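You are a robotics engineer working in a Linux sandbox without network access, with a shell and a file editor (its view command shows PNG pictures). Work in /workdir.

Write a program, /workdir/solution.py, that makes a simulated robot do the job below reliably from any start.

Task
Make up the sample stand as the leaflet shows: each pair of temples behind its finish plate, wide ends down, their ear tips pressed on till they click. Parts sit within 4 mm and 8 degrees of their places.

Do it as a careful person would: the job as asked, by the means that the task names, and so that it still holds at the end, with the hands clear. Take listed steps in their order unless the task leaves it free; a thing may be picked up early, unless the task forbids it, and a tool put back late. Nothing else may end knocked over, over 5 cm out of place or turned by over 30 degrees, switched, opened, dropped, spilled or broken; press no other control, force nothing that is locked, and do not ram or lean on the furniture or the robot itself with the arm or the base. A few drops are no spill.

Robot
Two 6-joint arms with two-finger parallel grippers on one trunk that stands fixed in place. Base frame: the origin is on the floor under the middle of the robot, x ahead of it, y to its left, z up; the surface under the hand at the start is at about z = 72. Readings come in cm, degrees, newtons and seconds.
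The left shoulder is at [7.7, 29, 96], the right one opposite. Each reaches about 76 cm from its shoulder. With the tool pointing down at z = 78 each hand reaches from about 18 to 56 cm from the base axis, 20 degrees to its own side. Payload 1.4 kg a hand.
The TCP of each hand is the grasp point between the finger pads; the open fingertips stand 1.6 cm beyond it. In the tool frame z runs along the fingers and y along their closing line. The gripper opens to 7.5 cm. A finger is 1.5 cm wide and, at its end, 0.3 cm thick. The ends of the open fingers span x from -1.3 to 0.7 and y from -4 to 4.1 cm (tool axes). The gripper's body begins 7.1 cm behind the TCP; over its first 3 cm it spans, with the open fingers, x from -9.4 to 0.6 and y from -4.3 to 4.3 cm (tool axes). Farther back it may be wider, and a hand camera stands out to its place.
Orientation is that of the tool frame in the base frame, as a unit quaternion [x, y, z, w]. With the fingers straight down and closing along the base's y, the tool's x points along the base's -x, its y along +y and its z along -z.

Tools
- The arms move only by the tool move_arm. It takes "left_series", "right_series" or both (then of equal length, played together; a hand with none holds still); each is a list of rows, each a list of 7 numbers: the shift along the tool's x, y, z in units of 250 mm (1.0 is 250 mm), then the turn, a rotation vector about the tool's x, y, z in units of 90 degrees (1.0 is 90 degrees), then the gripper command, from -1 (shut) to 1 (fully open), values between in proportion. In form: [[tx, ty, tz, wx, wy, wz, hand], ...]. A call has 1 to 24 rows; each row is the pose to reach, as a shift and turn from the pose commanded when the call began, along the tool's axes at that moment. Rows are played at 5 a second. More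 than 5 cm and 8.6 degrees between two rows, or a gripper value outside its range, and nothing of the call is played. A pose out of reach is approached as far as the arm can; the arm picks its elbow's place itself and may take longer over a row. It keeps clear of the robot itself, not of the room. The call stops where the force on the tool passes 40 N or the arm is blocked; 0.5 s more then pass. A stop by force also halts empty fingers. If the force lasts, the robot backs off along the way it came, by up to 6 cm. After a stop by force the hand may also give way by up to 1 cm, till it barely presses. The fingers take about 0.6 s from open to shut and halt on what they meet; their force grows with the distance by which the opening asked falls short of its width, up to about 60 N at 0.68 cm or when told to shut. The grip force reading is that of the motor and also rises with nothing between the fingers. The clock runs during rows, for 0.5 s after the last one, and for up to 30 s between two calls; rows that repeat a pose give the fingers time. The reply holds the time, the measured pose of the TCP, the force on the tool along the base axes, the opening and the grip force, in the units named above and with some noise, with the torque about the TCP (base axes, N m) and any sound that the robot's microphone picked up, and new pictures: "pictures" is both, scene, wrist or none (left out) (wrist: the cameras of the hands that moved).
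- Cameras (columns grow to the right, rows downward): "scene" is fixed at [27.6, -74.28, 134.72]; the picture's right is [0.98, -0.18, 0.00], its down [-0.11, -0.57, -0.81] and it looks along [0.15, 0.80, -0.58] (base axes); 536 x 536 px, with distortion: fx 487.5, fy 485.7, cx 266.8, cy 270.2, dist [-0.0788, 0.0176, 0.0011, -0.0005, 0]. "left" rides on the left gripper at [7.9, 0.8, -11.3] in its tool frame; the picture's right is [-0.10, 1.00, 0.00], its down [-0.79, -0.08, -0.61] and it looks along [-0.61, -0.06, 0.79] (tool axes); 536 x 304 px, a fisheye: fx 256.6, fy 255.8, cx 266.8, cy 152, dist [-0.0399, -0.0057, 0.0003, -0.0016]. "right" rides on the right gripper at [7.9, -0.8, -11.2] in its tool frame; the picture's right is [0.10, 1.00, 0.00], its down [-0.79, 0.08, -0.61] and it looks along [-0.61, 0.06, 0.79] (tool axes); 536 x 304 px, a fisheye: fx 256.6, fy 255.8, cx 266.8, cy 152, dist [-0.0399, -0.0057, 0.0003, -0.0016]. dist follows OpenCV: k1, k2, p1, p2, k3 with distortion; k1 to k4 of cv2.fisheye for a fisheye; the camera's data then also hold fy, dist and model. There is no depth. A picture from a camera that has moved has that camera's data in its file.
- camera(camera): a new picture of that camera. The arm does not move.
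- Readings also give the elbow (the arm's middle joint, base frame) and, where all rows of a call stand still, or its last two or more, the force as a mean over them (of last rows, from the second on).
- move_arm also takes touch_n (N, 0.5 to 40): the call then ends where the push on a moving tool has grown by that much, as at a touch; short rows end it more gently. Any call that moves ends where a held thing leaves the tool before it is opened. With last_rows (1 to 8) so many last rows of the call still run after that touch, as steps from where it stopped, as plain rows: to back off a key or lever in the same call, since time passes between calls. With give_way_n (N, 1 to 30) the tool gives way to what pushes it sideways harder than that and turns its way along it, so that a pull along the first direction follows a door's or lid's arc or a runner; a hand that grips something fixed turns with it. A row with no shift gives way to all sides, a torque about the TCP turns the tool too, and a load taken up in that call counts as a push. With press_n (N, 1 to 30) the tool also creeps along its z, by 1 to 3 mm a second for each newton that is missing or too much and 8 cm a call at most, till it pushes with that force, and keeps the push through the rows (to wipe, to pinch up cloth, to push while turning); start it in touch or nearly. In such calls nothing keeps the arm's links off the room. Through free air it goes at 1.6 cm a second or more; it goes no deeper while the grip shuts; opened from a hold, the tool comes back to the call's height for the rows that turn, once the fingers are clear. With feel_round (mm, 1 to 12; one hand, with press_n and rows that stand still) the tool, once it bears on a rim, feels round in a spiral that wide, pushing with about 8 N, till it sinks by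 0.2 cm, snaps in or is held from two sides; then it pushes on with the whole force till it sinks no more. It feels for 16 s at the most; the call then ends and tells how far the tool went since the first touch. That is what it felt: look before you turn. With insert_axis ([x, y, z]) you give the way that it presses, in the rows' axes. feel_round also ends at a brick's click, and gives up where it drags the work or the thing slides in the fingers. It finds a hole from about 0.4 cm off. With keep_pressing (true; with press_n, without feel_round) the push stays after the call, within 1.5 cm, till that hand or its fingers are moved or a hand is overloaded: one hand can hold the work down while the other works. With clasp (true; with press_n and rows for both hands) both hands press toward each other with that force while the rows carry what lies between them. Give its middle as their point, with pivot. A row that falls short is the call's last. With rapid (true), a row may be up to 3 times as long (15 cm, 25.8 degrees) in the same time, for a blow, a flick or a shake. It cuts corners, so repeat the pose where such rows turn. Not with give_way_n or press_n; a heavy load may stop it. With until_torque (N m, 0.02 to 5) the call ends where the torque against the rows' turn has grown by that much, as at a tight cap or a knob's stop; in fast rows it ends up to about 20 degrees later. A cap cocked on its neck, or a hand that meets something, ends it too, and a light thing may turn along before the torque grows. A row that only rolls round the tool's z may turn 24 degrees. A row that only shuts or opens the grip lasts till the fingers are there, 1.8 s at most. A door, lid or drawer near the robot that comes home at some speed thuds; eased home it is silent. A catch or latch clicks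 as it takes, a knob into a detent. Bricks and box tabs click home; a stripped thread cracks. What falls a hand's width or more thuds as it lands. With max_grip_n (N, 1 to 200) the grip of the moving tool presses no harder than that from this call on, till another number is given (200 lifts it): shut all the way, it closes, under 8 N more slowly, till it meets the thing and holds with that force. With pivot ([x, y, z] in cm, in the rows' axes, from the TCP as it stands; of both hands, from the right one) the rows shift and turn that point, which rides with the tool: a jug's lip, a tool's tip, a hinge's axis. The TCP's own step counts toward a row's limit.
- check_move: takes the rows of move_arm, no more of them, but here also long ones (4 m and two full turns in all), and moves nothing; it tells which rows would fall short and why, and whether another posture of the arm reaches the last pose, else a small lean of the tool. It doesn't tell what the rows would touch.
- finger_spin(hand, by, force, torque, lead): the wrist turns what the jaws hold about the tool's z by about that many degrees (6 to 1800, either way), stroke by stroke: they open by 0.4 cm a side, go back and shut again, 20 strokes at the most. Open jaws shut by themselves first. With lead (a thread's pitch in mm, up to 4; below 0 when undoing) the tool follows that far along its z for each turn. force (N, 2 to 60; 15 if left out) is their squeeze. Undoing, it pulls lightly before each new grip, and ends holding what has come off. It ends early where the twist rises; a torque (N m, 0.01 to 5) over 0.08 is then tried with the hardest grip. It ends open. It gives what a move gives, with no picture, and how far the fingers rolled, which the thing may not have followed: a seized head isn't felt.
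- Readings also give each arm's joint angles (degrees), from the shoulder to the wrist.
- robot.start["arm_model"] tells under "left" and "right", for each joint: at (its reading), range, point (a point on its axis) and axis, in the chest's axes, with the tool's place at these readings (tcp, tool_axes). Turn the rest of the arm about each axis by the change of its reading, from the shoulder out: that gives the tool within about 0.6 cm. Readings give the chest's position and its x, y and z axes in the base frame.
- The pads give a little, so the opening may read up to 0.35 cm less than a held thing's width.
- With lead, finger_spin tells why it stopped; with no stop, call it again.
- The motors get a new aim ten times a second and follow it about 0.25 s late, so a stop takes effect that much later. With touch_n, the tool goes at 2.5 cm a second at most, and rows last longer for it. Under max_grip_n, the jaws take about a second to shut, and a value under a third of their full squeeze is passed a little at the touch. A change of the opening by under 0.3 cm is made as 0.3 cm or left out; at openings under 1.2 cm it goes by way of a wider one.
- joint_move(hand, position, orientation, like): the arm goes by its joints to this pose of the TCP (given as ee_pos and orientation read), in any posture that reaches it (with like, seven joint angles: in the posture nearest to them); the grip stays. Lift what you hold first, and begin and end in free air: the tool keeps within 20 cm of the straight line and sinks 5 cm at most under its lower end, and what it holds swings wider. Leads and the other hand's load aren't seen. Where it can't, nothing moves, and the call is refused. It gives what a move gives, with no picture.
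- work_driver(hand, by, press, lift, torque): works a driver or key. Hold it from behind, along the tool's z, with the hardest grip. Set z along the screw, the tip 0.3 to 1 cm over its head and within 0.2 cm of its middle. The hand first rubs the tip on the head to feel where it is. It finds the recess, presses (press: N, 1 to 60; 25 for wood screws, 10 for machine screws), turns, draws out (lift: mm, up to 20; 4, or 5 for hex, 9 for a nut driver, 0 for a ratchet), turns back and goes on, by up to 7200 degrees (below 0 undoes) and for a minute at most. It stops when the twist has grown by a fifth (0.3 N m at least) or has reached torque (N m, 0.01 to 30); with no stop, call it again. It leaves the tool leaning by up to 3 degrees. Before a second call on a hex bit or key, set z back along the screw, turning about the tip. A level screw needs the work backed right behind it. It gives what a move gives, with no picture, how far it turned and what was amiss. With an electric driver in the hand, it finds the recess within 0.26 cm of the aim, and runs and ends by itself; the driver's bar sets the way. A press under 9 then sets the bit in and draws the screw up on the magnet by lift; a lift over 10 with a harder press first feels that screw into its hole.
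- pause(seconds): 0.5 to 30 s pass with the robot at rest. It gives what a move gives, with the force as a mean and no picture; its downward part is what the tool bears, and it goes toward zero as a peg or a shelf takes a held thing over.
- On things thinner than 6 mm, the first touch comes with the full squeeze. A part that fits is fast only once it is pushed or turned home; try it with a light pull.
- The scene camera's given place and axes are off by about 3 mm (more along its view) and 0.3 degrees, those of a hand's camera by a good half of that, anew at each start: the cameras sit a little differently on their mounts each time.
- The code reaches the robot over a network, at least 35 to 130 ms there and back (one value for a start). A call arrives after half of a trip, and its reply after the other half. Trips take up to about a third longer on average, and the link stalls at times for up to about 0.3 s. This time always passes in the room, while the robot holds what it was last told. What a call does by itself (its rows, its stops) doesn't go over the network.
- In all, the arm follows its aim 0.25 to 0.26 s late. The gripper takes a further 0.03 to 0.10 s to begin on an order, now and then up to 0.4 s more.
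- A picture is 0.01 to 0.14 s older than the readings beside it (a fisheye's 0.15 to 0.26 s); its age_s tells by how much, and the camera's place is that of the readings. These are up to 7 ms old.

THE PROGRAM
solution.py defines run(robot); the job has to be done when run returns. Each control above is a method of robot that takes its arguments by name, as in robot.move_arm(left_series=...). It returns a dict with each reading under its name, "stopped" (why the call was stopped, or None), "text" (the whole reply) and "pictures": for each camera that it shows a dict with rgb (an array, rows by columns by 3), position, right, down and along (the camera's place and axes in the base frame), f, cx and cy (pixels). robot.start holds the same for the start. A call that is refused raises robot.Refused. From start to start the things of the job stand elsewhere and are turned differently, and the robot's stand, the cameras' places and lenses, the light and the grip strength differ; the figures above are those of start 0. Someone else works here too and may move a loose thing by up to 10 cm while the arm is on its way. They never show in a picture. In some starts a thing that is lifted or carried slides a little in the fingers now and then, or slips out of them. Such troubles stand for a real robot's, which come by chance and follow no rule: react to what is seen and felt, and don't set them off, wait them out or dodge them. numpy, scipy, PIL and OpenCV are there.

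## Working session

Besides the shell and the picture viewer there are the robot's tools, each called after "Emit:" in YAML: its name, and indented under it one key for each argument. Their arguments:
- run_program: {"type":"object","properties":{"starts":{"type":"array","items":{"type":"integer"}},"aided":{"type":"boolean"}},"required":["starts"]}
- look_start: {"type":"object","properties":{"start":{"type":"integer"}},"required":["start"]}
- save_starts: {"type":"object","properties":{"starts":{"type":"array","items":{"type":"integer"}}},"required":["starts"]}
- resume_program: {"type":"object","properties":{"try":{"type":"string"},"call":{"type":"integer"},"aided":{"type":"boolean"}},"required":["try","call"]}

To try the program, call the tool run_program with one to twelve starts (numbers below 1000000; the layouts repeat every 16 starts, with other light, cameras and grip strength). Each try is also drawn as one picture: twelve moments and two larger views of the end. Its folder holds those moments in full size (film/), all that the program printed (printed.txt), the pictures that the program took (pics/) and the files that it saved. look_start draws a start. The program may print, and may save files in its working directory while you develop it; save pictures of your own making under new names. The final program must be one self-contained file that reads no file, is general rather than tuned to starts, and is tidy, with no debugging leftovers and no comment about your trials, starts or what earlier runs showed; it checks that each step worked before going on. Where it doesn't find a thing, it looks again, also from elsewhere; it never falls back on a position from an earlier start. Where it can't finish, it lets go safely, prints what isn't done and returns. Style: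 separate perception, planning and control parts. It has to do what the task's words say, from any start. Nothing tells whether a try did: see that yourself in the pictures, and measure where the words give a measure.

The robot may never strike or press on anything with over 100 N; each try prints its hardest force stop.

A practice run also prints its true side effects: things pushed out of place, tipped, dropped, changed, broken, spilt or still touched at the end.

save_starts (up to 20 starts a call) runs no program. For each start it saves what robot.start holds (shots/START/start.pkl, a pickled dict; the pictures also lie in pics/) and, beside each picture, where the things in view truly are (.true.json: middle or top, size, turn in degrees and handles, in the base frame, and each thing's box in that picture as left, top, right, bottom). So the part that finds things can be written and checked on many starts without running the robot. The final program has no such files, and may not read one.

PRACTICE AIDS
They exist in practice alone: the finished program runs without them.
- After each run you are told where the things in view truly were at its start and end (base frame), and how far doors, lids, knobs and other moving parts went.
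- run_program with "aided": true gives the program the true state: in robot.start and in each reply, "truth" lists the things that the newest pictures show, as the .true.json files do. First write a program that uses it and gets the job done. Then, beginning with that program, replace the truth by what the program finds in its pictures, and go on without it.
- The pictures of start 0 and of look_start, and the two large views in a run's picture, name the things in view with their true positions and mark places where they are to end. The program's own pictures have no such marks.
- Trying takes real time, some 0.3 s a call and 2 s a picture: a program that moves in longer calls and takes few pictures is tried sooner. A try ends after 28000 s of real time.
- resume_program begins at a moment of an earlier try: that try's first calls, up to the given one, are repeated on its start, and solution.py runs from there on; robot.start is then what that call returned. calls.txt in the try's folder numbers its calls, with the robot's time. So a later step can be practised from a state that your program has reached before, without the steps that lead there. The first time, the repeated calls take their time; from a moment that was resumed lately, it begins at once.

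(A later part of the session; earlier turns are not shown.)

```bash
cd /workdir && ls -la . src dev && wc -l src/*.py && cat mk.sh
```

```text
.:
total 320
drwxr-xr-x 10 agent agent  4096 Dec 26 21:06 .
drwxr-xr-x 22 root  root   4096 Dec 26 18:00 ..
drwxr-xr-x  2 agent agent  4096 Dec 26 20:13 __pycache__
-rw-r--r--  1 agent agent   940 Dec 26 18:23 an3.py
-rw-r--r--  1 agent agent  1784 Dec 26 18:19 cam0.py
-rw-r--r--  1 agent agent  1644 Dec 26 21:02 cl.py
drwxr-xr-x  2 agent agent  4096 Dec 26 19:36 dev
-rw-r--r--  1 agent agent 66663 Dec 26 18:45 dq.pkl
-rw-r--r--  1 agent agent  2479 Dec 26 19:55 fake.py
-rw-r--r--  1 agent agent  3840 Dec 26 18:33 feas.py
-rw-r--r--  1 agent agent  1269 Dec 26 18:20 fit1.py
-rw-r--r--  1 agent agent   898 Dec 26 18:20 fit2.py
-rw-r--r--  1 agent agent   419 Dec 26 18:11 kin0.py
-rw-r--r--  1 agent agent  1035 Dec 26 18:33 lay.py
-rw-r--r--  1 agent agent  1105 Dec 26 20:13 ld.py
-rw-r--r--  1 agent agent   170 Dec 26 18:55 lib.py
-rwxr-xr-x  1 agent agent   290 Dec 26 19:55 mk.sh
-rw-r--r--  1 agent agent   512 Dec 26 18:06 mont.py
-rw-r--r--  1 agent agent  2211 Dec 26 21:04 off.py
-rw-r--r--  1 agent agent   546 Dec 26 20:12 ov.py
drwxr-xr-x  2 agent agent  4096 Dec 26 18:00 pics
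drwxr-xr-x 40 agent agent  4096 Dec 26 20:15 runs
drwxr-xr-x 25 agent agent  4096 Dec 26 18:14 shots
-rw-r--r--  1 agent agent  3310 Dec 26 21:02 sim.py
-rw-r--r--  1 agent agent 91177 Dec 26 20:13 solution.py
drwxr-xr-x  2 agent agent  4096 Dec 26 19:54 src
drwxr-xr-x  3 agent agent  4096 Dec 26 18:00 start0
-rw-r--r--  1 agent agent  2663 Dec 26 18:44 t1.py
-rw-r--r--  1 agent agent  1056 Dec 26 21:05 t10.py
-rw-r--r--  1 agent agent   619 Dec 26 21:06 t11.py
-rw-r--r--  1 agent agent  1706 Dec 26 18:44 t2.py
-rw-r--r--  1 agent agent  1140 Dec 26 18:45 t3.py
-rw-r--r--  1 agent agent  1858 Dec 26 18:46 t4.py
-rw-r--r--  1 agent agent  3358 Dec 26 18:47 t5.py
-rw-r--r--  1 agent agent   718 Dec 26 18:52 t6.py
-rw-r--r--  1 agent agent  1237 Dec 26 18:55 t7.py
-rw-r--r--  1 agent agent  1300 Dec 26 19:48 t8.py
-rw-r--r--  1 agent agent   629 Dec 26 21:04 t9.py
-rw-r--r--  1 agent agent   967 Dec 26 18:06 tr.py
-rw-r--r--  1 agent agent  3103 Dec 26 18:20 trk0.py
drwxr-xr-x  2 agent agent  4096 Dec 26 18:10 v

dev:
total 76
drwxr-xr-x  2 agent agent 4096 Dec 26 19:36 .
drwxr-xr-x 10 agent agent 4096 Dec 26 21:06 ..
-rw-r--r--  1 agent agent 2189 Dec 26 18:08 base.py
-rw-r--r--  1 agent agent 6296 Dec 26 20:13 dbg.py
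-rw-r--r--  1 agent agent 1302 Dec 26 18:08 e1.py
-rw-r--r--  1 agent agent 1060 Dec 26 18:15 e2.py
-rw-r--r--  1 agent agent 1290 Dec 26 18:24 e3.py
-rw-r--r--  1 agent agent 1488 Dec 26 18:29 e4.py
-rw-r--r--  1 agent agent 1343 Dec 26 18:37 e5.py
-rw-r--r--  1 agent agent 1877 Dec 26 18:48 e6.py
-rw-r--r--  1 agent agent 5556 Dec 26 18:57 e7.py
-rw-r--r--  1 agent agent 2559 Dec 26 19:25 e8.py
-rw-r--r--  1 agent agent  632 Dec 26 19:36 e9.py
-rw-r--r--  1 agent agent 5518 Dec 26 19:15 hand0.py
-rw-r--r--  1 agent agent 2200 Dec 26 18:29 kin.py
-rw-r--r--  1 agent agent 2047 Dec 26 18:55 layouts.py

src:
total 112
drwxr-xr-x  2 agent agent  4096 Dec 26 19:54 .
drwxr-xr-x 10 agent agent  4096 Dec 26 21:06 ..
-rw-r--r--  1 agent agent  5117 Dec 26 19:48 10_geometry.py
-rw-r--r--  1 agent agent 13260 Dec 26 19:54 20_vision.py
-rw-r--r--  1 agent agent  8469 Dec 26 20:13 22_belief.py
-rw-r--r--  1 agent agent 11946 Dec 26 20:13 24_world.py
-rw-r--r--  1 agent agent  9629 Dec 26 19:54 26_search.py
-rw-r--r--  1 agent agent 12406 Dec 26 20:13 30_planning.py
-rw-r--r--  1 agent agent  7418 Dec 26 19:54 40_control.py
-rw-r--r--  1 agent agent  9574 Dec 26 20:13 50_hand.py
-rw-r--r--  1 agent agent  7062 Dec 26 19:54 60_job.py
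  153 src/10_geometry.py
  276 src/20_vision.py
  167 src/22_belief.py
  250 src/24_world.py
  193 src/26_search.py
  238 src/30_planning.py
  146 src/40_control.py
  207 src/50_hand.py
  158 src/60_job.py
 1788 total
#!/bin/bash
cd /workdir
if [ "$1" = final ]; then cat src/*.py > solution.py
elif [ -n "$1" ]; then (cat src/*.py; echo "REPLAY=('$(ls -d /workdir/runs/$1*|head -1)/log.pkl',$2)"; cat dev/dbg.py) > solution.py
else cat src/*.py dev/dbg.py > solution.py; fi
python -m py_compile solution.py
```

```bash
cd /workdir && cat src/00* src/10_geometry.py 2>/dev/null; ls src
```

```text
"""Makes up the sample stand: temples, then ear tips, then finish plates.

Lengths are in cm, angles in degrees, poses are 4 x 4 matrices in the base frame.
"""
import functools
import itertools

import cv2
import numpy as np
from scipy.optimize import linear_sum_assignment
from scipy.spatial import ConvexHull
from scipy.spatial.distance import cdist
from scipy.spatial.transform import Rotation

# ======================================================================================
# Geometry and kinematics
# ======================================================================================

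X, Y, Z = np.eye(3)
SIDES = ("left", "right")
OTHER = {"left": "right", "right": "left"}
MIRROR = {"left": -1, "right": 1}
JOINT_RANGE = np.array([[-148, 173], [-88, 118], [24, 175], [-88, 88], [2, 178], [-118, 118]], float)
UPPER_ARM = 26.4
FOREARM = np.array([24.5, 0, 6.0])
WRIST_LINK = 7.4
WRIST_TO_TCP = np.array([-4.4, 0, -16.63])
POINTING_DOWN = np.diag([-1.0, 1, -1])


def unit(v):
    return v / (np.linalg.norm(v, axis=-1, keepdims=True) + 1e-12)


def about(axis, degrees):
    """Rotation matrix about coordinate axis 0, 1 or 2."""
    c, s = np.cos(np.radians(degrees)), np.sin(np.radians(degrees))
    i, j = (axis + 1) % 3, (axis + 2) % 3
    m = np.eye(3)
    m[i, i], m[i, j], m[j, i], m[j, j] = c, -s, s, c
    return m


def turn(vector):
    return cv2.Rodrigues(np.radians(np.asarray(vector, float)))[0]


def turn_of(matrix):
    return Rotation.from_matrix(matrix[:3, :3]).as_rotvec(degrees=True)


def pose(position=(0, 0, 0), rotation=None):
    m = np.eye(4)
    m[:3, 3] = position
    if rotation is not None:
        m[:3, :3] = rotation
    return m


HALF_TURN = pose(rotation=about(2, 180))


def inverse(m):
    return pose(-m[:3, 3] @ m[:3, :3], m[:3, :3].T)


def apply(m, points):
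    return np.asarray(points, float) @ m[:3, :3].T + m[:3, 3]


def raised(m, height):
    return pose(height * Z) @ m


def heading(m):
    return np.degrees(np.arctan2(m[1, 0], m[0, 0]))


def corners(low, high):
    return np.array(list(itertools.product(*zip(low, high))), float)


def shoulder(side):
    return np.array([6, -30.0 * MIRROR[side], 96])


def chain(side, q):
    """The tool's pose, and a point on and the direction of each joint's axis."""
    s = MIRROR[side]
    r1 = about(2, s * q[0])
    r2 = r1 @ about(1, q[1])
    r3 = r2 @ about(1, q[2] - 90)
    r4 = r3 @ about(1, q[3] - 90)
    r6 = r4 @ about(0, -s * (q[4] - 90)) @ about(2, -s * q[5])
    base = shoulder(side)
    upper = base + 2 * r1[:, 0]
    elbow = upper + UPPER_ARM * r2[:, 2]
    fore = elbow + r3 @ FOREARM
    wrist = fore - WRIST_LINK * r4[:, 2]
    tool = pose(wrist + r6 @ WRIST_TO_TCP, r6 @ POINTING_DOWN)
    axes = [s * Z, r1[:, 1], r1[:, 1], r1[:, 1], -s * r4[:, 0], -s * r6[:, 2]]
    return tool, np.array([base, upper, elbow, fore, wrist, wrist]), np.array(axes)


def forward(side, q):
    return chain(side, q)[0]


def jacobian(side, q, point):
    """Shift (cm) of a point of the tool, and the tool's turn, for a degree at each joint."""
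    _, points, axes = chain(side, q)
    return np.vstack([np.radians(np.cross(axes, point - points)).T, axes.T])


def joints_for(side, tool):
    """Joint angles that give this pose of the tool, or None beyond the arm's length."""
    s = MIRROR[side]
    r6 = tool[:3, :3] @ POINTING_DOWN
    wrist = tool[:3, 3] - r6 @ WRIST_TO_TCP - shoulder(side)
    swing = np.degrees(np.arctan2(wrist[1], wrist[0]))
    m = about(2, -swing) @ r6
    lean = np.arctan2(m[0, 2], m[2, 2])
    out = np.hypot(wrist[0], wrist[1]) + WRIST_LINK * np.sin(lean) - 2
    up = wrist[2] + WRIST_LINK * np.cos(lean)
    fore = np.linalg.norm(FOREARM)
    cosine = (out ** 2 + up ** 2 - UPPER_ARM ** 2 - fore ** 2) / (2 * UPPER_ARM * fore)
    if abs(cosine) > 1:
        return None
    bend = np.arccos(cosine)
    q2 = np.degrees(np.arctan2(out, up) - np.arctan2(fore * np.sin(bend), UPPER_ARM + fore * cosine))
    q3 = np.degrees(bend + np.arctan2(FOREARM[2], FOREARM[0]))
    q5 = 90 + s * np.degrees(np.arcsin(np.clip(m[1, 2], -1, 1)))
    q6 = -s * np.degrees(np.arctan2(m[1, 0], m[1, 1]))
    return np.array([s * swing, q2, q3, np.degrees(lean) - q2 - q3 + 180, q5, q6])


def joint_room(q):
    """Degrees left to the nearest joint limit."""
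    return -np.inf if q is None else min((q - JOINT_RANGE[:, 0]).min(), (JOINT_RANGE[:, 1] - q).min())


def gripper_pieces(opening):
    """The gripper as convex pieces (their corners) in the tool frame."""
    pieces = []
    for s in (1, -1):
        def ring(back, z, thickness):
            return [(x, s * (opening / 2 + y), z) for x in (back, 0.6) for y in (0, thickness)]
        rings = [ring(-0.55, 1.6, 0.28), ring(-2.9, -0.7, 0.68), ring(-5.3, -3, 1.56),
                 ring(-9.7, -4.6, 2.2) + ring(-9.7, -6, 2.5)]
        pieces += [np.array(a + b) for a, b in zip(rings, rings[1:])]
    return pieces + [corners((-10, -4.3, -8.3), (0.6, 4.3, -6)), corners((-7.4, -3, -20), (-1.4, 3, -8.3)),
                     corners((6.4, -2.4, -13.5), (9.6, 2.4, -9.8)), corners((-2, -1.5, -13), (7, 1.5, -11))]

10_geometry.py
20_vision.py
22_belief.py
24_world.py
26_search.py
30_planning.py
40_control.py
50_hand.py
60_job.py
```

```bash
cd /workdir && cat src/20_vision.py src/22_belief.py
```

```text
# ======================================================================================
# Perception: pictures, shapes and their edges
# ======================================================================================

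CAMERA_MOUNT = {"left": pose((7.90, 0.77, -11.24), turn((-28.46, -31.38, 91.79))),
                "right": pose((7.90, -0.77, -11.22), turn((-30.58, -27.73, 81.12)))}


class Picture:
    """A picture with its lens. Colours are kept as logarithms: brightness, redness and blueness."""

    def __init__(self, name, data):
        self.name = name
        self.rgb = np.asarray(data["rgb"])
        u, _, v = np.linalg.svd(np.column_stack([data["right"], data["down"], data["along"]]))
        self.stated_pose = pose(data["position"], u @ v)
        self.focal = np.array([data["f"], data["fy"]])
        self.centre = np.array([data["cx"], data["cy"]])
        self.distortion = np.array(data["dist"])
        self.fisheye = data["model"] == "fisheye"
        smooth = cv2.GaussianBlur(self.rgb.astype(np.float32), (0, 0), 0.55)
        red, green, blue = np.moveaxis(np.log(smooth + 18), 2, 0)
        self.colours = np.dstack([np.log(smooth.mean(2) + 18), red - green, blue - green])
        self.grey = np.array([4.6, 0, 0])

    def project(self, points):
        """Pixels of points given in the camera's frame."""
        k = self.distortion
        if self.fisheye:
            radius = np.hypot(points[..., 0], points[..., 1]) + 1e-9
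            angle = np.minimum(np.arctan2(radius, points[..., 2]), 1.4)
            plane = points[..., :2] * (angle * np.polyval([*k[::-1], 1], angle ** 2) / radius)[..., None]
        else:
            x, y = np.moveaxis(np.clip(points[..., :2] / np.maximum(points[..., 2:], 1e-3), -2, 2), -1, 0)
            r2 = x * x + y * y
            gain = 1 + r2 * (k[0] + r2 * (k[1] + r2 * k[4]))
            plane = np.stack([x * gain + 2 * k[2] * x * y + k[3] * (r2 + 2 * x * x),
                              y * gain + 2 * k[3] * x * y + k[2] * (r2 + 2 * y * y)], -1)
        return plane * self.focal + self.centre

    def inside(self, pixels, margin=3):
        size = np.array(self.rgb.shape[1::-1])
        within = ((pixels >= margin) & (pixels <= size - 1 - margin)).all(-1)
        if self.fisheye:
            within &= np.linalg.norm(pixels - self.centre, axis=-1) < 1.01 * self.focal[0] - margin
        return within

    def at(self, pixels):
        """Colours at any array of pixels, relative to the table's grey."""
        flat = np.ascontiguousarray(pixels, np.float32).reshape(len(pixels), -1, 2)
        values = cv2.remap(self.colours, flat, None, cv2.INTER_LINEAR, borderMode=cv2.BORDER_REPLICATE)
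        return values.reshape(*pixels.shape[:-1], 3) - self.grey.astype(np.float32)


CREASE, OUTLINE, SHAFT, END = range(4)
EDGE = np.dtype([("point", float, 3), ("along", float, 3), ("outward", float, 3), ("half", float), ("kind", int)])


def edges_of(point, along, outward, half, kind):
    edges = np.zeros(len(point), EDGE)
    edges["point"], edges["along"], edges["outward"] = point, along, outward
    edges["half"], edges["kind"] = half, kind
    return edges


class Solid:
    """A convex piece, for hiding and for clearance."""

    def __init__(self, points):
        hull = ConvexHull(points)
        self.points = hull.points[hull.vertices]
        self.planes = np.unique(hull.equations.round(5), axis=0)
        self.filling = np.array([(a + b) / 2 for a, b in itertools.combinations_with_replacement(self.points, 2)])

    def distance(self, points):
        """Never more than the true distance; below zero inside."""
        return (points @ self.planes[:, :3].T + self.planes[:, 3]).max(-1)

    def hides(self, eye, points, margin):
        start = self.planes[:, :3] @ eye + self.planes[:, 3] - margin
        slope = (points - eye) @ self.planes[:, :3].T
        crossing = -start / np.where(np.abs(slope) < 1e-9, 1e-9, slope)
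        enters = np.where(slope < 0, crossing, 0).max(1)
        leaves = np.where(slope >= 0, crossing, 1).min(1)
        return np.maximum(enters, 0) < np.minimum(leaves, 1)


class Prism:
    """A y-z outline (counter-clockwise) drawn along x. Its pieces are the corners of each convex part."""

    def __init__(self, outline, length, pieces=None, spacing=0.35, padding=0):
        ring = np.array([(0, y, z) for y, z in outline], float)
        normals = unit(np.cross(np.roll(ring, -1, 0) - ring, X))
        half = X * length / 2
        self.solids = [Solid(np.vstack([ring[piece] - half, ring[piece] + half])) for piece in pieces or [slice(None)]]
        lines, surface = [], []
        for i, (a, b) in enumerate(zip(ring, np.roll(ring, -1, 0))):
            lines += [(a - half, a + half, normals[i - 1], normals[i]),
                      (a - half, b - half, -X, normals[i]), (a + half, b + half, X, normals[i])]
            rows, columns = (2 + int(span / (2.5 * spacing)) for span in (np.linalg.norm(b - a), length))
            if normals[i, 2] > -0.5:
                surface += [np.linspace(p - half, p + half, columns) for p in np.linspace(a, b, rows)]
        self.spheres = np.pad(np.vstack(surface), ((0, 0), (0, 1)), constant_values=padding)
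        rows = []
        for a, b, first, second in lines:
            count = max(1, int(np.linalg.norm(b - a) / spacing))
            rows += [(a + (b - a) * (k + 0.5) / count, unit(b - a), first, second) for k in range(count)]
        self.samples = np.array(rows)

    def edges(self, eye):
        point, along, first, second = np.moveaxis(self.samples, 1, 0)
        sight = unit(eye - point)
        facing = np.column_stack([(sight * first).sum(1), (sight * second).sum(1)])
        kind = np.where(facing.min(1) > 0, CREASE, OUTLINE)
        return edges_of(point, along, first + second, 0, kind)[facing.max(1) > 0]


def block(length, depth, height, spacing=0.35):
    back = depth / 2
    return Prism([(-back, 0), (back, 0), (back, height), (-back, height)], length, spacing=spacing)


class Rod:
    """A slim part along z, given by rows of height, half width and half thickness."""

    def __init__(self, sections, squareness):
        self.sections = np.array(sections, float)
        angle = np.radians(np.arange(0, 360, 15))
        ring = np.column_stack([np.cos(angle), np.sin(angle)])
        self.ring = np.sign(ring) * np.abs(ring) ** (2 / squareness)
        self.points = np.array([(a * x, b * y, z) for z, a, b in sections for x, y in self.ring])
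        self.solids = [Solid(corners(self.points.min(0), self.points.max(0)))]
        z, half = self.sections.T[:2]
        heights = np.linspace(0.2, z[-1] - 0.3, int(z[-1] / 0.5))
        self.spheres = np.column_stack([heights[:, None] * Z, np.interp(heights, z, half)])

    def edges(self, eye):
        z, a, b = self.sections.T
        heights = np.arange(0.3, z[-1] - 0.45, 0.25)
        across = unit(np.cross(Z, eye))
        radii = np.column_stack([np.interp(heights, z, a), np.interp(heights, z, b)])
        half = ((radii * across[:2]) @ self.ring.T).max(1)
        found = [edges_of(heights[:, None] * Z, Z, across, half, SHAFT)]
        for height, way, width in ((0, -Z, half[0]), (z[-1], Z, half[-1])):
            outward = unit(np.cross(np.cross(height * Z - eye, way), height * Z - eye))
            point = self.points[np.argmax(self.points @ outward)]
            found.append(edges_of([point - (point @ across) * across], across, outward, width, END))
        return np.concatenate(found)


class OpenFingers:
    """The outline of the fully open fingers, as their own camera sees it."""

    solids = []

    def __init__(self):
        inner = [(-0.55, 3.72, 1.6), (-5.3, 4.12, -3)]
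        outer = [(0.6, 4.02, 1.6), (0.6, 4.2, 0.3), (0.6, 4.5, -0.9), (0.6, 5.31, -3)]
        found = []
        for side, (line, way) in itertools.product((1, -1), ((inner, -1), (outer, 1))):
            line = np.array(line) * (1, side, 1)
            for a, b in zip(line, line[1:]):
                points = np.linspace(a, b, int(np.linalg.norm(b - a) / 0.25))[1:]
                found.append(edges_of(points, unit(b - a), way * side * Y, 0, OUTLINE))
        self.outline = np.concatenate(found)

    def edges(self, eye):
        return self.outline


# Brightness, redness and blueness against the table's grey, each with its spread.
COLOURS = {
    "grey": ((0.3, 0, 0), (0.6, 0.07, 0.07)),
    "white": ((0.75, 0.02, 0), (0.22, 0.07, 0.07)),
    "tan": ((0.1, 0.14, -0.19), (0.6, 0.06, 0.08)),
    "gold": ((0, 0.22, -0.56), (0.5, 0.08, 0.17)),
    "nickel": ((0.25, 0.03, 0), (0.5, 0.05, 0.05)),
    "copper": ((-0.1, 0.5, -0.26), (0.5, 0.15, 0.12)),
    "black": ((-0.85, 0.03, 0.04), (0.28, 0.08, 0.08)),
    "brown": ((-0.5, 0.45, -0.22), (0.4, 0.13, 0.1)),
    "blue": ((-0.2, -0.36, 0.6), (0.5, 0.15, 0.16)),
    "green": ((-0.45, -0.6, -0.35), (0.45, 0.2, 0.13)),
    "red": ((-0.15, 1.03, -0.02), (0.45, 0.2, 0.1)),
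}


def likeness(colours, name):
    """From 0 to 1: how well colours fit the named one."""
    if name not in COLOURS:
        return np.ones(colours.shape[:-1])
    mean, spread = COLOURS[name]
    return 1 / (1 + (((colours - mean) / spread) ** 2).sum(-1) ** 2 / 25)


PROFILE_STEP = 0.5
CANDIDATES = 4


def edge_candidates(picture, pixels, normals, half, kind, colour, reach):
    """Searches along each normal. Gives the shifts (pixels) of the likeliest edges and their worth."""
    pad = 14
    shifts = np.arange(-np.ceil(reach.max()) - pad, np.ceil(reach.max()) + pad + 0.1, PROFILE_STEP)
    tangents = normals[:, ::-1] * (1, -1)
    line = pixels[:, None] + shifts[:, None] * normals[:, None]

    def beside(distance):
        return picture.at(line + (distance * tangents)[:, None])

    def moved(values, distance):
        steps = np.round(np.broadcast_to(distance, len(values)) / PROFILE_STEP).astype(int)
        index = np.clip(np.arange(len(shifts)) + steps[:, None], 0, len(shifts) - 1)
        return values[np.arange(len(values))[:, None], index]

    smear = np.where(kind == END, 0.3 * half, 1.2)[:, None]
    profile = (beside(-smear) + beside(0 * smear) + beside(smear)) / 3
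    change = moved(profile, -1) - moved(profile, 1)
    strength = np.linalg.norm(change, axis=2)
    alike = likeness(profile, colour)
    if (kind >= SHAFT).any():
        width = np.maximum(half, 1.2)
        rising, falling = -moved(change, -width), moved(change, width)
        sides = np.sqrt(moved(strength, -width) * moved(strength, width))
        closed = (unit(rising) * unit(falling)).sum(2)
        flanks = np.stack([profile - beside(way * (half + 2.5)[:, None]) for way in (1, -1)])
        ridge = np.linalg.norm(flanks, axis=3).min(0)
        within, beyond = (sum(moved(ridge, way * d) for d in (1.5, 3, 4.5)) / 3 for way in (-1, 1))
        shaft = (kind == SHAFT)[:, None]
        trust = np.where(shaft, alike * np.clip(1.2 + closed, 0.2, 1),
                         moved(alike, -2.5) * np.clip(1.3 - 1.3 * beyond / (within + 1e-3), 0, 1))
        strength = np.where(shaft, sides, strength)
    else:
        trust = np.maximum(moved(alike, -2), moved(alike, -1.5))
        if colour == "grey":
            differs = np.where(change[..., 0] > 0, 1, 0.5) * (0.3 + 0.7 * moved(alike, 2))
        else:
            differs = np.where(moved(alike, 2.5) <= trust, 1, 0.4)
        trust = trust * np.where((kind == OUTLINE)[:, None], differs, 0.7)
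    before, after = moved(strength, -PROFILE_STEP), moved(strength, PROFILE_STEP)
    peak = (strength >= before) & (strength > after) & (np.abs(shifts) <= reach[:, None])
    worth = peak * trust * strength ** 2 / (strength ** 2 + 0.06 ** 2)
    exact = shifts + PROFILE_STEP * np.clip((before - after) / (2 * (before - 2 * strength + after) - 1e-9), -1, 1)
    best = np.argsort(-worth, axis=1)[:, :CANDIDATES]
    return np.take_along_axis(exact, best, 1), np.take_along_axis(worth, best, 1)


def best_shift(model, shifts, worth, noise, random):
    """Finds z, a priori standard normal, for which model @ z meets the most candidates.

    Gives z and the weight that each edge has in it.
    """
    def votes(z, blur):
        gaps = shifts - (z @ model.T)[..., None]
        return worth * np.exp(-0.5 * (gaps / blur) ** 2)

    def score(z, blur):
        return (votes(z, blur).max(-1) / noise ** 2).sum(-1) - 0.5 * (z ** 2).sum(-1)

    size = model.shape[1]
    spread = np.sqrt((model ** 2).sum(1).mean())
    blurs = np.geomspace(max(0.3 * spread, 1.2), 0.6, 7)
    starts = np.zeros((1, size))
    if spread > 1:
        trials = 1.3 * random.standard_normal((int(min(1500, 150 * spread)), size))
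        scores = np.concatenate([score(batch, blurs[0]) for batch in np.array_split(trials, 10)])
        starts = np.vstack([starts, trials[np.argsort(-scores)[:12]]])
    z = starts
    for blur in np.repeat(blurs, 2):
        vote = votes(z, blur)
        total = vote.sum(-1) + 1e-12
        weight = total / (total + 0.25) / noise ** 2 / max(1, blur) ** 2
        aim = (vote * shifts).sum(-1) / total
        normal = np.eye(size) + (model.T * weight[:, None]) @ model
        z = np.linalg.solve(normal, ((weight * aim) @ model)[..., None])[..., 0]
    best = np.argmax(score(z, 0.8))
    return z[best], weight[best], votes(z[best], 0.8).max(-1)

# ======================================================================================
# Perception: where things are, and how sure that is
# ======================================================================================

def twists_at(place):
    """For a shift along and a turn about each axis of a pose: the shift of the base origin and the turn (radians)."""
    axes = place[:3, :3].T
    spins = np.radians(axes)
    return np.block([[axes, np.zeros((3, 3))], [np.cross(place[:3, 3], spins), spins]])


class Frame:
    """A pose relative to a parent, with six numbers in the belief for its error."""

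    def __init__(self, belief, local, parent=None, shape=None, colour=None):
        self.local, self.parent, self.shape, self.colour = local, parent, shape, colour
        self.index = slice(6 * len(belief.frames), 6 * len(belief.frames) + 6)
        belief.frames.append(self)
        belief.covariance = np.pad(belief.covariance, (0, 6))

    @property
    def world(self):
        return self.local if self.parent is None else self.parent.world @ self.local

    def correct(self, error):
        self.local = self.local @ pose(error[:3], turn(error[3:]))

    def twists(self):
        return twists_at(self.world)

    def lineage(self):
        return [self] + (self.parent.lineage() if self.parent else [])


class ToolFrame(Frame):
    """A hand's true pose: its reading, corrected by an offset at each joint."""

    def __init__(self, belief, side, base):
        super().__init__(belief, np.eye(4), base)
        self.side, self.offsets, self.joints, self.opening = side, np.zeros(6), np.zeros(6), 7.5

    def correct(self, error):
        self.offsets = self.offsets + error
        self.local = forward(self.side, self.joints + self.offsets)

    def twists(self):
        _, points, axes = chain(self.side, self.joints + self.offsets)
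        spins = np.radians(axes)
        return np.hstack([np.cross(apply(self.parent.world, points), spins), spins])


class Support:
    """How well a picture bears out a frame's edges, from 0 to 1."""

    def __init__(self, view, votes):
        self.count, self.mean = len(votes), votes.mean()
        groups = [votes[view["lengthwise"] == way] for way in (True, False)]
        self.weakest = min([group.mean() for group in groups if len(group) >= 20], default=self.mean)


class Belief:
    """All frames and the covariance of their errors, improved by fitting edges in pictures."""

    def __init__(self):
        self.frames = []
        self.covariance = np.zeros((0, 0))
        self.random = np.random.default_rng(0)

    def doubt(self, frame, spread):
        self.covariance[frame.index, frame.index] += np.diag(np.square(spread))

    def doubt_about(self, frame, place, spread):
        """Allows for shifts along and turns about the axes of another pose."""
        model = np.linalg.solve(twists_at(frame.world).T, twists_at(place).T) * spread
        self.covariance[frame.index, frame.index] += model @ model.T

    def forget(self, frame, spread):
        self.covariance[frame.index, :] = self.covariance[:, frame.index] = 0
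        self.doubt(frame, spread)

    def correct(self, error):
        for frame in self.frames:
            frame.correct(error[frame.index])

    def snapshot(self):
        return self.covariance.copy(), [dict(vars(frame)) for frame in self.frames]

    def restore(self, snapshot):
        self.covariance = snapshot[0].copy()
        for frame, state in zip(self.frames, snapshot[1]):
            vars(frame).update(state)

    def relative_twists(self, frame, reference):
        """How every error moves a frame against another one."""
        twists = np.zeros((len(self.covariance), 6))
        for sign, start in ((1, frame), (-1, reference)):
            for link in start.lineage() if start else []:
                twists[link.index] += sign * link.twists()
        return twists

    def sensitivity(self, frame, reference, points, directions):
        """How every error moves points of a frame along directions, against the reference."""
        return np.hstack([directions, np.cross(points, directions)]) @ self.relative_twists(frame, reference).T

    def observe(self, model, gaps, noise):
        """Takes in plain measurements: model @ error = gaps."""
        shared = self.covariance @ model.T
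        gain = shared @ np.linalg.inv(model @ shared + np.diag(np.broadcast_to(noise, len(gaps)) ** 2))
        self.covariance -= gain @ shared.T
        self.correct(gain @ gaps)

    def reparent(self, frame, parent):
        """Keeps a frame where it is, but has it ride on another one from now on."""
        change = np.eye(len(self.covariance))
        change[frame.index] = np.linalg.solve(frame.twists().T, self.relative_twists(frame, parent).T)
        self.covariance = change @ self.covariance @ change.T
        frame.local, frame.parent = inverse(parent.world) @ frame.world, parent

    def visible_edges(self, picture, camera, frame, screens):
        """A frame's edges in view: their pixels, normals, half widths, kinds and sensitivities."""
        eye, world = camera.world, frame.world
        edges = frame.shape.edges(apply(inverse(world), eye[:3, 3]))
        points = apply(world, edges["point"])
        shown = picture.inside(picture.project(apply(inverse(eye), points)), 5)
        for owner, place, solids, margin in screens:
            if shown.any() and not (owner is frame and isinstance(frame.shape, Rod)):
                local = apply(inverse(place), np.vstack([eye[:3, 3], points[shown]]))
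                near = -0.02 if owner in (frame, frame.parent) else margin
                shown[shown] = ~np.any([solid.hides(local[0], local[1:], near) for solid in solids], 0)
        edges, points = edges[shown], points[shown]
        nudged = picture.project(apply(inverse(eye), points + 0.01 * np.vstack([np.zeros(3), np.eye(3)])[:, None]))
        pixels, slopes = nudged[0], np.moveaxis(nudged[1:] - nudged[0], 0, 2) / 0.01
        along, outward = (np.einsum("nij,nj->ni", slopes, edges[key] @ world[:3, :3].T) for key in ("along", "outward"))
        normals = unit(along[:, ::-1] * (1, -1))
        across = (normals * outward).sum(1)
        normals *= np.where(across < 0, -1, 1)[:, None]
        half = edges["half"] * np.where(edges["kind"] == END, np.linalg.norm(along, axis=1), np.abs(across))
        model = self.sensitivity(frame, camera, points, np.einsum("ni,nij->nj", normals, slopes))
        density = np.clip(np.linalg.norm(along, axis=1) * 0.3 / 4, 0.02, 1)
        noise = np.where(edges["kind"] == END, 0.45, 0.9 / np.sqrt(density))
        return dict(pixels=pixels, normals=normals, half=half, kind=edges["kind"], model=model, noise=noise,
                    lengthwise=np.abs(edges["along"][:, 0]) > 0.7)

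    def match(self, picture, camera, frames, screens, widest):
        """One round of edge search. Gives the error found, what it takes off the covariance, and the support."""
        views = [(frame, self.visible_edges(picture, camera, frame, screens)) for frame in frames]
        views = [(frame, view) for frame, view in views if len(view["kind"]) >= 4]
        if not views:
            return 0 * self.covariance[0], 0, {}
        values, vectors = np.linalg.eigh(self.covariance)
        root = vectors * np.sqrt(np.maximum(values, 0))
        found = []
        for frame, view in views:
            reach = np.clip(2 + 3.5 * np.linalg.norm(view["model"] @ root, axis=1), 2.5, widest)
            found.append(edge_candidates(picture, view["pixels"], view["normals"], view["half"], view["kind"],
                                         frame.colour, reach))
        model, noise = (np.concatenate([view[key] for _, view in views]) for key in ("model", "noise"))
        shifts, worth = (np.vstack(column) for column in zip(*found))
        model = model @ root
        values, vectors = np.linalg.eigh(model.T @ model)
        basis = vectors[:, values > min(0.02, values[-1] / 2)][:, -24:]
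        model, root = model @ basis, root @ basis
        z, weight, support = best_shift(model, shifts, worth, noise, self.random)
        identity = np.eye(len(z))
        gained = root @ (identity - np.linalg.inv(identity + (model.T * weight) @ model)) @ root.T
        parts = np.split(support, np.cumsum([len(view["kind"]) for _, view in views])[:-1])
        return root @ z, gained, {frame: Support(view, part) for (frame, view), part in zip(views, parts)}
```

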